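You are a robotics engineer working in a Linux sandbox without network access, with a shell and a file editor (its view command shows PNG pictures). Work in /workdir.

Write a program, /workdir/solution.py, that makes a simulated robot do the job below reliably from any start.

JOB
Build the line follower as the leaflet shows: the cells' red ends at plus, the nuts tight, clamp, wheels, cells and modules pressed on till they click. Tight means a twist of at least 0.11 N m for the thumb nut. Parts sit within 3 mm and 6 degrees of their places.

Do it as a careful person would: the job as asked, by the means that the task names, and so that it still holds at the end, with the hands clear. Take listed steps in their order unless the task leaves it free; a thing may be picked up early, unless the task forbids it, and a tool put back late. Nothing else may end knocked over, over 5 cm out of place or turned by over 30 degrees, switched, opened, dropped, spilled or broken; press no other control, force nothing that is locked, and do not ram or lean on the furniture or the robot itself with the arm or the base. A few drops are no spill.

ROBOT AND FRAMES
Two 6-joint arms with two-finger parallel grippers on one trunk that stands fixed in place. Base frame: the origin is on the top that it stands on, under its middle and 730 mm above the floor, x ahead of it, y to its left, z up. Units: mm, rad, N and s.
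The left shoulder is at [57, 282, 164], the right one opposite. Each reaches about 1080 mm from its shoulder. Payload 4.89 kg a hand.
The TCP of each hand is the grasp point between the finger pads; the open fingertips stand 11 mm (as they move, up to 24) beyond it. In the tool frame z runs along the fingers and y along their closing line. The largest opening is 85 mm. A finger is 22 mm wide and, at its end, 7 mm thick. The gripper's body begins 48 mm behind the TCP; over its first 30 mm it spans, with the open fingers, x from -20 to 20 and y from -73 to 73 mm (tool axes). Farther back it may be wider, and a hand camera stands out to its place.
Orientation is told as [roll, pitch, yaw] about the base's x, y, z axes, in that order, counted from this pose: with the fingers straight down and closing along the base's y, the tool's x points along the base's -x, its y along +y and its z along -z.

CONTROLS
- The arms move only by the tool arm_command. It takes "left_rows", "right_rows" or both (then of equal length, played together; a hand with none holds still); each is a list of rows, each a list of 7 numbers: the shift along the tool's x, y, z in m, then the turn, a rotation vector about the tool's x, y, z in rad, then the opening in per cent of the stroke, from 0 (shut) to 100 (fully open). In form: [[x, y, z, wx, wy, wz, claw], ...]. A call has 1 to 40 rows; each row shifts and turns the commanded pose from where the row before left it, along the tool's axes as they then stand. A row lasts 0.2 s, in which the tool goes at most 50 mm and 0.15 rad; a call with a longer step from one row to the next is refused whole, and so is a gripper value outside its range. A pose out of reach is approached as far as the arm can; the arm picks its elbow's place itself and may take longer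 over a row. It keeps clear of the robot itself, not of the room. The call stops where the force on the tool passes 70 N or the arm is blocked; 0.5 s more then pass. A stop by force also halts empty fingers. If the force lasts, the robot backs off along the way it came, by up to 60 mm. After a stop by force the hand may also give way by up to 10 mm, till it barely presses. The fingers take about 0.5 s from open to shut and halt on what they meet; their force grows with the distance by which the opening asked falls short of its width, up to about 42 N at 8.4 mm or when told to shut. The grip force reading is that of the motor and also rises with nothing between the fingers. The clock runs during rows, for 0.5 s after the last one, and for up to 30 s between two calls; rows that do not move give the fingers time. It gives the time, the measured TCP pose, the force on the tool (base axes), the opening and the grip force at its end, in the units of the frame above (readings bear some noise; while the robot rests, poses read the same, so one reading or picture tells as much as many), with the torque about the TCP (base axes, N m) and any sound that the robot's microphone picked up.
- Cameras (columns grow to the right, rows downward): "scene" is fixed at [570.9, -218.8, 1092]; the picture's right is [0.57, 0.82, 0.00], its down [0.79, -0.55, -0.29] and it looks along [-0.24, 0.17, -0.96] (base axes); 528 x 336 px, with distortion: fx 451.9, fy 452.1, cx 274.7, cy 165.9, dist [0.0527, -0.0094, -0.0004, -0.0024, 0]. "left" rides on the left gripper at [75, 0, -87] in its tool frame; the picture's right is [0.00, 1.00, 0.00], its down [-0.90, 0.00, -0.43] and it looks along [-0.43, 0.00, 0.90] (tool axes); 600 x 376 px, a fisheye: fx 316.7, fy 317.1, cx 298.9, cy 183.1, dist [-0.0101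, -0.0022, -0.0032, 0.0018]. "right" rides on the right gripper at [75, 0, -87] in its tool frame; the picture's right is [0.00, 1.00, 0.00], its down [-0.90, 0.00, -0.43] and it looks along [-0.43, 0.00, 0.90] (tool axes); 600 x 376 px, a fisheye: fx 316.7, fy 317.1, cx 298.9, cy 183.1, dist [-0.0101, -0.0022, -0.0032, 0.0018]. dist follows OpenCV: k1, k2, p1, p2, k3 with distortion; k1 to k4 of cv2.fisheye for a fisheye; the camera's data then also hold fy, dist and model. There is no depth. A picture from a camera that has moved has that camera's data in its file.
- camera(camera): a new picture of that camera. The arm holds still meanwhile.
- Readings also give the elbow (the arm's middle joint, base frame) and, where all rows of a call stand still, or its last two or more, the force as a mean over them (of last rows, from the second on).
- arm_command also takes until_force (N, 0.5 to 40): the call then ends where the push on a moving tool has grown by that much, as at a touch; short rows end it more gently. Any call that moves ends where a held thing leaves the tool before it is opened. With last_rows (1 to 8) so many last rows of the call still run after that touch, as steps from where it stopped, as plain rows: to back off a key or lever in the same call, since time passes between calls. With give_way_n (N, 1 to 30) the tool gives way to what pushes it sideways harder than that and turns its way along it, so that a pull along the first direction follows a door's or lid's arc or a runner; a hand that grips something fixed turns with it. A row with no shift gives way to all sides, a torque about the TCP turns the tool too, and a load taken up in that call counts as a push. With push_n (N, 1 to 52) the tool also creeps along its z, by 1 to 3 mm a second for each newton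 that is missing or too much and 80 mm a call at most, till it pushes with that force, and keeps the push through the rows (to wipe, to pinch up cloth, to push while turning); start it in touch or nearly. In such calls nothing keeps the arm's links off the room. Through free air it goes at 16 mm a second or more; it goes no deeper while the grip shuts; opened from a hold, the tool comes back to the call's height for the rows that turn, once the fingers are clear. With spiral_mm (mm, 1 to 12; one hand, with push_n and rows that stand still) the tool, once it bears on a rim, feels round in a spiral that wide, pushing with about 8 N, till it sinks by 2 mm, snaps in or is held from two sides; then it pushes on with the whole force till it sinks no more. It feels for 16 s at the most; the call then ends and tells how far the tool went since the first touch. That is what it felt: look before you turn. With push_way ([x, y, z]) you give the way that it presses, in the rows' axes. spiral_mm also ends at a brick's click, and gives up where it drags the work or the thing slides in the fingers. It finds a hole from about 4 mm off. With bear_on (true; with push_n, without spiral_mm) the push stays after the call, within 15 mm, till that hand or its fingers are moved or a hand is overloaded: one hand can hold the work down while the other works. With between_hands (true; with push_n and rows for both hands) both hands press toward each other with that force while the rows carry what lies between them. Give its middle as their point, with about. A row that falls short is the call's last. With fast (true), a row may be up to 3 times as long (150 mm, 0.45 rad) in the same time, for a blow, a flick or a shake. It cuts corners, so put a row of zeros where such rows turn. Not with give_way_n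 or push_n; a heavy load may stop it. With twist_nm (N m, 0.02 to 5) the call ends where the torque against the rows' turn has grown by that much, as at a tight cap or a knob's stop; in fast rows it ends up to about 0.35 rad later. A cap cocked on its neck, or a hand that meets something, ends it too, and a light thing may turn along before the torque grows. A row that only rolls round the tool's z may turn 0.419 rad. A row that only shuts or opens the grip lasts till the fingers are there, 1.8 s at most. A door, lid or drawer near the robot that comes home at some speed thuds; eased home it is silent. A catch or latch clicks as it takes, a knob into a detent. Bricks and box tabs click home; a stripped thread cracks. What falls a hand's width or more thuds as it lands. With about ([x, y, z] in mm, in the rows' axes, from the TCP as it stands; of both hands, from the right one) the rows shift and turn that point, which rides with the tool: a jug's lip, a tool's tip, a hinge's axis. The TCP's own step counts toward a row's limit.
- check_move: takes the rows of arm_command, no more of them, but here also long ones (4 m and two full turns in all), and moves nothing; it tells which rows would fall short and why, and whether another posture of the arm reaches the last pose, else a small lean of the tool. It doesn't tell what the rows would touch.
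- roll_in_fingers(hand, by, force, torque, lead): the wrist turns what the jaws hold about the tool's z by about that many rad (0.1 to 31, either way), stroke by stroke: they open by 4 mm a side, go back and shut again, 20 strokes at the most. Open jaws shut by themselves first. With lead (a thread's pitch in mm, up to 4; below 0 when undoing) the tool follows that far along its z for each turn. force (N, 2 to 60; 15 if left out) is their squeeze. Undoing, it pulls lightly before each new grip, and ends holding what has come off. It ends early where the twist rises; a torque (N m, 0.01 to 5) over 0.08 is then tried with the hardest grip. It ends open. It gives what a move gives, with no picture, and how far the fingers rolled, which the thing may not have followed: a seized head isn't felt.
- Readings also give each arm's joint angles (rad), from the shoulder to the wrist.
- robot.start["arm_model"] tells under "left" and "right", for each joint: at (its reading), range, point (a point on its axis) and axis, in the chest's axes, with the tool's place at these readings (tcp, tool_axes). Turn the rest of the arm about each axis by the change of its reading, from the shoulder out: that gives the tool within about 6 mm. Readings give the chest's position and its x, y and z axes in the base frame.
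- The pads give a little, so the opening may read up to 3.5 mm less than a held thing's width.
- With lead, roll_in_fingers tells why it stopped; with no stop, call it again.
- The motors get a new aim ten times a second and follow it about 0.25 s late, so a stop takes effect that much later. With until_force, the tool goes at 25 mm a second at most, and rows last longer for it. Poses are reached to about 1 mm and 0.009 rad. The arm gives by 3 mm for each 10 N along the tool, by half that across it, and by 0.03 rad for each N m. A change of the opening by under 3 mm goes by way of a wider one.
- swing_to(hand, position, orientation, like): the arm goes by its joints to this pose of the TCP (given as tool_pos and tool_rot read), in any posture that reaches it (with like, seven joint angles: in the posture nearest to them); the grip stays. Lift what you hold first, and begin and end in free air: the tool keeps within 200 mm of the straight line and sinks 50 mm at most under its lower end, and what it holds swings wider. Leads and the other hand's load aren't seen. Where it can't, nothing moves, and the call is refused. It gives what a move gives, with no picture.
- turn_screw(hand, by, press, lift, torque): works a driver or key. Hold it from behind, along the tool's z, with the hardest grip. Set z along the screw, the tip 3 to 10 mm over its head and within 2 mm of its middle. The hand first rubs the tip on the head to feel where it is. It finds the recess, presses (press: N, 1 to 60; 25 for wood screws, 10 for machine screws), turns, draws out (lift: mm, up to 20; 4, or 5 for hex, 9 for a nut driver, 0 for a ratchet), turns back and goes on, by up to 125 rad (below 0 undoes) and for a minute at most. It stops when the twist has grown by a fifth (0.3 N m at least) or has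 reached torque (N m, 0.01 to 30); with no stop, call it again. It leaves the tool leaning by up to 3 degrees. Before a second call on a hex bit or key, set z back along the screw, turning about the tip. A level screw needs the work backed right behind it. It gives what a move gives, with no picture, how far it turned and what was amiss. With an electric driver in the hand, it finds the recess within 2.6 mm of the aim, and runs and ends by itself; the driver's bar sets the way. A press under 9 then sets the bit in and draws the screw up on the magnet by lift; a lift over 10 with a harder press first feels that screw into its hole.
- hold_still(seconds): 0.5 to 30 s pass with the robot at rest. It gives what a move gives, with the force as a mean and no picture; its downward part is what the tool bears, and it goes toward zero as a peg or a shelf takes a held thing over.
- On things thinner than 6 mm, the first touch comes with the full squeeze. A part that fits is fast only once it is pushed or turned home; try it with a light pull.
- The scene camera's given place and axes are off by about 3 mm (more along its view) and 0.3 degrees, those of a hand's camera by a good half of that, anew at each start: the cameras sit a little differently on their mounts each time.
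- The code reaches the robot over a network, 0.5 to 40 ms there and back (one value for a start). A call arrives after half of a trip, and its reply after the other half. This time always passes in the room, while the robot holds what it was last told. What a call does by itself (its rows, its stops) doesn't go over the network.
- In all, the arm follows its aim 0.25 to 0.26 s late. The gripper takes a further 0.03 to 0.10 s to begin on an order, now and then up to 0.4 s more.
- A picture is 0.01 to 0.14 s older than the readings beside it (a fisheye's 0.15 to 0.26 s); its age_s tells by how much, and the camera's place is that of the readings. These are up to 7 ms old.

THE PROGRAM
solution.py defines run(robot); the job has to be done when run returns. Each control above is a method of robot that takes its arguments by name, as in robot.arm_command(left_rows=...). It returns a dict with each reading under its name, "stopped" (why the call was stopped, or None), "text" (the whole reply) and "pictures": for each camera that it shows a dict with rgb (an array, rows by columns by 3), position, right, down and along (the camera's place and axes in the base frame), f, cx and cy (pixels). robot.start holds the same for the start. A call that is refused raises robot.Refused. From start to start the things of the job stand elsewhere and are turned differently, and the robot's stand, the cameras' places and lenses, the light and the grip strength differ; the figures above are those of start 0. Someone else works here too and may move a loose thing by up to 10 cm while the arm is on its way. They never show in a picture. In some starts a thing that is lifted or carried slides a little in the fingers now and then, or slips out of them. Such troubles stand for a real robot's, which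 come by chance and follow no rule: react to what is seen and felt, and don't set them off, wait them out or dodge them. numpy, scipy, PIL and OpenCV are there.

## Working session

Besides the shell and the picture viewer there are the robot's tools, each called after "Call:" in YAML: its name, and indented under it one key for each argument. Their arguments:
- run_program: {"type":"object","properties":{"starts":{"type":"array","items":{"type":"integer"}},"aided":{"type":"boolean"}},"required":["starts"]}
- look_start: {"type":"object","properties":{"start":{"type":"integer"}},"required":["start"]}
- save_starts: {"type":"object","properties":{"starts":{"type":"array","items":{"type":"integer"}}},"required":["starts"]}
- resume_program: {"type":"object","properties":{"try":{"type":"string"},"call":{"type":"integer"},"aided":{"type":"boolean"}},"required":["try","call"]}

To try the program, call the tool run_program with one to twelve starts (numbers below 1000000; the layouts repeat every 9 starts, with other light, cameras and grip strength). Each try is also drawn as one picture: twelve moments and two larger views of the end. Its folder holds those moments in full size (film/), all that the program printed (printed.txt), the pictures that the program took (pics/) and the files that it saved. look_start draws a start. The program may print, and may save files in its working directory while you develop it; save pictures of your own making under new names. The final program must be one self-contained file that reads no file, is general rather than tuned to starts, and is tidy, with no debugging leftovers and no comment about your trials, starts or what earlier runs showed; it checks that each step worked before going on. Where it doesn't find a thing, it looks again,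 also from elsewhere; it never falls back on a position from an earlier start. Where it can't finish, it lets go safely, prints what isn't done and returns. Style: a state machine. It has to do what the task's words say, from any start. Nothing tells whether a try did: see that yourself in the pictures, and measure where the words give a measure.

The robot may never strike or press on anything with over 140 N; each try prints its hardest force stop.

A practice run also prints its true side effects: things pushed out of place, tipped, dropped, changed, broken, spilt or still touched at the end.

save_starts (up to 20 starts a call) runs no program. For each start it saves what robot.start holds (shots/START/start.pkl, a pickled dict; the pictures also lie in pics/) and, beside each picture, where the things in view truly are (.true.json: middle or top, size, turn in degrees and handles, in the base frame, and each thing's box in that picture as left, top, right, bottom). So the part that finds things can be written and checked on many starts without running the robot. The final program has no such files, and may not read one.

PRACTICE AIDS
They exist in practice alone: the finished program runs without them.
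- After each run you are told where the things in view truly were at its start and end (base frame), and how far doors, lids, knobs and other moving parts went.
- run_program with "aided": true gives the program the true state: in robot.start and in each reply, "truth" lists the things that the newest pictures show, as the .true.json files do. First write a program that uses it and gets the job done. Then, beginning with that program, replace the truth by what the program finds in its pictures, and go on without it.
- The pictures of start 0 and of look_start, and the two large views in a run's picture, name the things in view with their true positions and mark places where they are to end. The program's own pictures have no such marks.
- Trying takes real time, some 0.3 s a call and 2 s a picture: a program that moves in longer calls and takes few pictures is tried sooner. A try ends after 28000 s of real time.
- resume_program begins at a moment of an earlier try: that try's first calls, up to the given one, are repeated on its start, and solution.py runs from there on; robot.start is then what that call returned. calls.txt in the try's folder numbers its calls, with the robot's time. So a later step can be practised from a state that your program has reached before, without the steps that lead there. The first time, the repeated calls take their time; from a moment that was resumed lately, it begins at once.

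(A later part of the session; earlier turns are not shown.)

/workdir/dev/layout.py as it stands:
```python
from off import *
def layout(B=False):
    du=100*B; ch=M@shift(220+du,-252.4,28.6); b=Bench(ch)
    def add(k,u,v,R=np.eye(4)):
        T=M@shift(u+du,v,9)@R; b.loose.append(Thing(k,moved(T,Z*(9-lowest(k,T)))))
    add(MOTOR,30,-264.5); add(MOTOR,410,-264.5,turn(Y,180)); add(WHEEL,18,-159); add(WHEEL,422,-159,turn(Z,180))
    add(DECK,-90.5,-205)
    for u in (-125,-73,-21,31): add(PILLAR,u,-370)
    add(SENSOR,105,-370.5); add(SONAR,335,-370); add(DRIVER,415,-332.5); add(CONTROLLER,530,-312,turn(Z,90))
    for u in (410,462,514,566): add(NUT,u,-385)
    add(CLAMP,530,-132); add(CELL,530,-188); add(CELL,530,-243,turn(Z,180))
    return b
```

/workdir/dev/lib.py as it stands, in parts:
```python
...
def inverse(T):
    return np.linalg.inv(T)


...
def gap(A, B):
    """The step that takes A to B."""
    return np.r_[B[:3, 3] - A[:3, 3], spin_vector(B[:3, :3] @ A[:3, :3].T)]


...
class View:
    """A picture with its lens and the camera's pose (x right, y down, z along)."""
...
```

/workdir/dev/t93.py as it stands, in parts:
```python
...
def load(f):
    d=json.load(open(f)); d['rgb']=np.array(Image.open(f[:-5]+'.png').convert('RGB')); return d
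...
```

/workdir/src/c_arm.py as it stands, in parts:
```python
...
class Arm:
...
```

```bash
cd /workdir/dev; cat > t94.py <<'E'
exec(open('t57.py').read().split('cases=[')[0])
for s in (520171,782173,5160,0):
    st=pickle.load(open(f'/workdir/shots/{s}/start.pkl','rb')); a=Arm(types.SimpleNamespace(start=st),'right')
    m=inverse(a.pose)@View(st['pictures']['right']).pose; print(s,np.round(gap(CT,m)*[1,1,1,57,57,57],2),st['right_tool_pos'],st['right_tool_rot'],a.width)
E
python t94.py; sed -n '/^class Sight/,/^class Imprint/p' ../src/e_vision.py
```

```text
520171 [-0.1   0.6   0.5  -0.02 -0.13 -0.11] [461.3, -409.2, 359.0] [0.0, 0.0, 0.0] 85.0
782173 [-0.6   0.7   0.5  -0.04 -0.02 -0.07] [526.5, -490.8, 345.2] [0.0, 0.0, 0.0] 85.2
5160 [-1.1   0.9   0.1  -0.11 -0.22 -0.09] [653.5, -281.9, 272.2] [0.0, 0.0, 0.0] 85.3
0 [0. 0. 0. 0. 0. 0.] [653.4, -282.0, 272.3] [0.0, 0.0, 0.0] 85.2
class Sight(View):
    """A hand camera's picture, with the part of it that the fingers leave clear and the odds of each paint.

    Its pose follows from the tool's and from the camera's mounting on the hand."""

    def __init__(self, data, tool, width, mounting, things):
        super().__init__(data)
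        self.tool = tool
        self.remount(mounting)
        hidden = np.zeros(self.rgb.shape[:2], np.uint8)
        for points, _ in hand_pieces(round(width))[:10]:
            cv2.fillConvexPoly(hidden, cv2.convexHull(self.project(apply(tool, points)).astype(np.int32)), 1)
        hidden[-22:] = 1
        self.clear = cv2.dilate(hidden, np.ones((5, 5), np.uint8)) == 0
        grid = self.grid(8)
        colours = self.at(self.rgb, grid)
        blue = bluish(colours) & self.at(self.clear, grid)
        on_tray = blue & (trace(self.eye, self.rays(grid).reshape(-1, 3), things)[1].reshape(blue.shape) == TRAY_BLUE)
        chosen = next((colours[m] for m in (on_tray, blue) if m.sum() > 30), np.array([PAINTS[TRAY_BLUE][0]]))
        chosen = chosen[chosen.sum(1) >= np.percentile(chosen.sum(1), 30)]
        self.light = np.median(chosen, 0) / PAINTS[TRAY_BLUE][0]
        self.odds = paint_odds(self.light)[colour_bins(self.rgb)]

    def remount(self, mounting):
        self.pose = self.tool @ mounting

    def grid(self, step):
        return np.stack(np.meshgrid(*[np.arange(0.0, n, step) for n in self.size]), -1)

    def at(self, image, pixels, *more):
        x, y = np.moveaxis(np.clip(np.rint(pixels), 0, self.size - 1).astype(int), -1, 0)
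        return image[(y, x, *more)]

    def sees(self, pixels, border=4):
        return self.shows(pixels, border) & self.at(self.clear, pixels)

    def face(self, thing, count=400):
        """Points spread evenly over the thing's image, their paints, and the pixels that each stands for."""
        outline = self.project(apply(thing.pose, thing.kind.shape.skin[::7]))
        low, high = outline.min(0) - 2, outline.max(0) + 2
        step = max(np.sqrt(np.prod(high - low) / count), 0.8)
        grid = np.stack(np.meshgrid(*[np.arange(a, b, step) for a, b in zip(low, high)]), -1).reshape(-1, 2)
        rays = self.rays(grid)
        depth, paint, owner = trace(self.eye, rays, [thing])
        return self.eye + rays[owner == 0] * depth[owner == 0, None], paint[owner == 0], step ** 2

    def edges(self, thing, others, search):
        """Finds the thing's edges within search pixels of where they should be."""
        shape, world = thing.kind.shape, [thing, *others]
        solid, place, tangent = shape.outline(apply(inverse(thing.pose), self.eye))
        points = apply(thing.pose, shape.points(solid, place))
        pixels, rays = self.project(points), points - self.eye
        keep = np.flatnonzero(self.sees(pixels, 6))
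        keep = keep[trace(self.eye, unit(rays[keep]), world)[0] > np.linalg.norm(rays[keep], axis=1) - 0.4]
        along = unit(self.project(points[keep] + 0.1 * tangent[keep] @ thing.pose[:3, :3].T) - pixels[keep])
        normal = along[:, ::-1] * [1, -1]
        beside = pixels[keep, None] + normal[:, None] * np.array([-2.2, -0.6, 0.6, 2.2])[:, None]
        paint = trace(self.eye, self.rays(beside).reshape(-1, 3), world)[1].reshape(-1, 4)
        clean = (paint[:, 0] == paint[:, 1]) & (paint[:, 1] != paint[:, 2]) & (paint[:, 2] == paint[:, 3])
        clean &= self.sees(beside).all(1)
        keep, along, normal, paint = keep[clean], along[clean], normal[clean], paint[clean]
        if not len(keep):
            return Edges(np.zeros((0, 4)), points[keep], along, normal, np.zeros(0), np.zeros(0))
        offsets = np.arange(-search - 3, search + 3.01, 0.25)
        line = pixels[keep, None] + normal[:, None] * offsets[:, None]
        profile = sum(self.sample(line + along[:, None] * k) for k in (-1, 0, 1)) / 3
        slope = np.linalg.norm(profile[:, 14:-8] - profile[:, 8:-14], axis=2)
        side = np.clip(self.at(self.odds, line, paint[:, :1]) - self.at(self.odds, line, paint[:, 3:]), -2, 2)
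        n = len(offsets) - 24
        fits = sum(side[:, 12 - k:][:, :n] - side[:, 12 + k:][:, :n] for k in (5, 8, 11)) / 12
        offsets, rows = offsets[12:-12], np.arange(len(keep))
        peak = (slope[:, 1:-1] >= slope[:, 2:]) & (slope[:, 1:-1] > slope[:, :-2]) & self.sees(line[:, 12:-12])
        merit = peak * np.sqrt(slope[:, 1:-1]) * np.maximum(fits, 0) * np.exp(-0.5 * (offsets / search) ** 2)
        best = merit.argmax(1)
        a, b, c = (slope[rows, best + k] for k in range(3))
        offset = offsets[best] + 0.25 * np.clip(0.5 * (a - c) / (a - 2 * b + c - 1e-9), -1, 1)
        weight = (merit[rows, best] > 0) * np.clip((b - 8) / 30, 0, 1) * np.clip(2 * fits[rows, best], 0, 1)
        return Edges(np.c_[solid, place][keep], points[keep], pixels[keep] + normal * offset[:, None], normal, weight,
                     np.where((paint >= MIRROR).any(1), 0.3, 1))

    def misfit(self, points, pixels, normals):
        """How far the points lie off their edges, and how that changes as each point moves."""
        off = ((self.project(points + 0.01 * np.vstack([np.zeros(3), np.eye(3)])[:, None]) - pixels) * normals).sum(2)
        return off[0], (off[1:] - off[0]).T / 0.01


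def refine(group, sights, others, doubt, axes=np.eye(3), searches=(4, 2.5, 1.5), mounting=None):
    """Moves the group as one body until its edges lie on those in the pictures.

    doubt tells how far off it may be, in mm and degrees about the given axes. With a mounting, the camera's
    place on the hand is fitted too, and returned."""
    start, told, size = group[0].pose, mounting, 6 if mounting is None else 12
    frame = np.kron(np.eye(2), axes)
    prior = np.diag(np.r_[np.zeros(6), np.repeat([1 / 4, 1 / 0.008], 3) ** 2][:size])
    prior[:6, :6] = frame @ np.diag((np.array(doubt, float) * np.repeat([1, np.pi / 180], 3)) ** -2) @ frame.T
    if group[0].kind.round_axis is not None:
        axle = start[:3, :3] @ group[0].kind.round_axis
        prior[3:6, 3:6] += 1e7 * np.outer(axle, axle)
    for search in searches:
        found, origin = [], group[0].pose
        for sight in sights:
            edges = [sight.edges(thing, [t for t in group + others if t is not thing], search) for thing in group]
            found.append([np.concatenate([e[k] for e in edges]) for k in range(1, 5)])
        for scale in (search / 2, search / 3, search / 4, search / 4):
            error = np.r_[gap(start, group[0].pose), [] if mounting is None else gap(np.eye(4), inverse(told) @ mounting)]
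            A, b = prior.copy(), -prior @ error
            for sight, (points, pixels, normals, weights) in zip(sights, found):
                points = apply(group[0].pose @ inverse(origin), points)
                off, pull = sight.misfit(points, pixels, normals)
                J = np.c_[pull, np.cross(points - group[0].place, pull),
                          -pull @ sight.pose[:3, :3], -np.cross(points - sight.eye, pull) @ sight.pose[:3, :3]][:, :size]
                weighted = J.T * weights / (1 + (off / scale) ** 2)
                A, b = A + weighted @ J, b - weighted @ off
            step = np.linalg.solve(A, b)
            change = nudged(group[0].pose, step[:6]) @ inverse(group[0].pose)
            for thing in group:
                thing.pose = change @ thing.pose
            if mounting is not None:
                mounting = mounting @ nudged(np.eye(4), step[6:])
                for sight in sights:
                    sight.remount(mounting)
    return mounting


@dataclass
class Rating:
    """How well a thing fits a picture: the shares of it in view, in the right paint and with its edges found."""
    seen: float
    paint: float
    edges: float
    gain: float

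    @property
    def good(self):
        return self.gain > 0 and self.paint > 0.6 and self.edges > 0.5

    @property
    def absent(self):
        return self.seen > 0.3 and self.gain < 0 and (self.edges < 0.3 or self.paint < 0.15)


def rate(thing, sight, others):
    points, paint, area = sight.face(thing, 900)
    pixels, rays = sight.project(points), points - sight.eye
    depth, behind, _ = trace(sight.eye, unit(rays), others)
    seen = sight.sees(pixels) & (depth > np.linalg.norm(rays, axis=1) - 0.5)
    if seen.sum() < 10:
        return Rating(0, 0, 0, 0)
    odds, rows = sight.at(sight.odds, pixels[seen]), np.arange(seen.sum())
    own = odds[rows, paint[seen]]
    edges = sight.edges(thing, others, 2)
    close = (np.abs(sight.misfit(edges.points, edges.pixels, edges.normals)[0]) < 1.2) & (edges.weights > 0.05)
    return Rating(seen.mean(), np.mean(own > np.minimum(odds.max(1) - 2, 1.5)), close @ edges.plain / (edges.plain.sum() + 3),
                  np.clip(own - odds[rows, behind[seen]], -3 * (paint[seen] != MIRROR), 3).sum() * area)


def edge_field(sight, blur):
    """The edges of a picture as vectors with doubled angles, so that the sign of the contrast drops out."""
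    image = cv2.GaussianBlur(np.sqrt(sight.rgb), (0, 0), 0.7)
    square = ((np.gradient(image, axis=1) + 1j * np.gradient(image, axis=0)) ** 2).sum(2)
    field = sight.clear * square / (np.abs(square) ** 0.75 + 0.15)
    return cv2.GaussianBlur(np.dstack([field.real, field.imag]).astype(np.float32), (0, 0), blur)


class Imprint:
```

```bash
cd /workdir; cmp solution.py dev/solution_v5.py && cmp solution.py runs/048_start915173/solution.py && echo same; grep -nE "open\(|pickle|truth|imwrite|note\(|# dev|\.save" solution.py; grep -nE "^(import|from) " solution.py; python -c "import solution; print(solution.run)"; rm -rf __pycache__; cat runs/048_*/printed.txt | sort | uniq -c
```

```text
same
3:import collections
4:import contextlib
5:import functools
6:import itertools
7:import re
8:from dataclasses import dataclass
10:import cv2
11:import numpy as np
12:from scipy.ndimage import gaussian_filter
13:from scipy.spatial.distance import cdist
14:from scipy.spatial.transform import Rotation
<function run at 0x7fc8a598aac0>
     12 The line follower is built.
      2 calibrate: the chassis could not be measured
      2 carry: the cell slipped out
      1 carry: the controller slipped out
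      1 carry: the motor has slid too far in the fingers
      2 carry: the motor slipped out
      2 grasp: the cell slipped out
      1 grasp: the controller is not between the fingers
      1 grasp: the fingers met something at the thumb nut
      1 grasp: the motor is not between the fingers
```

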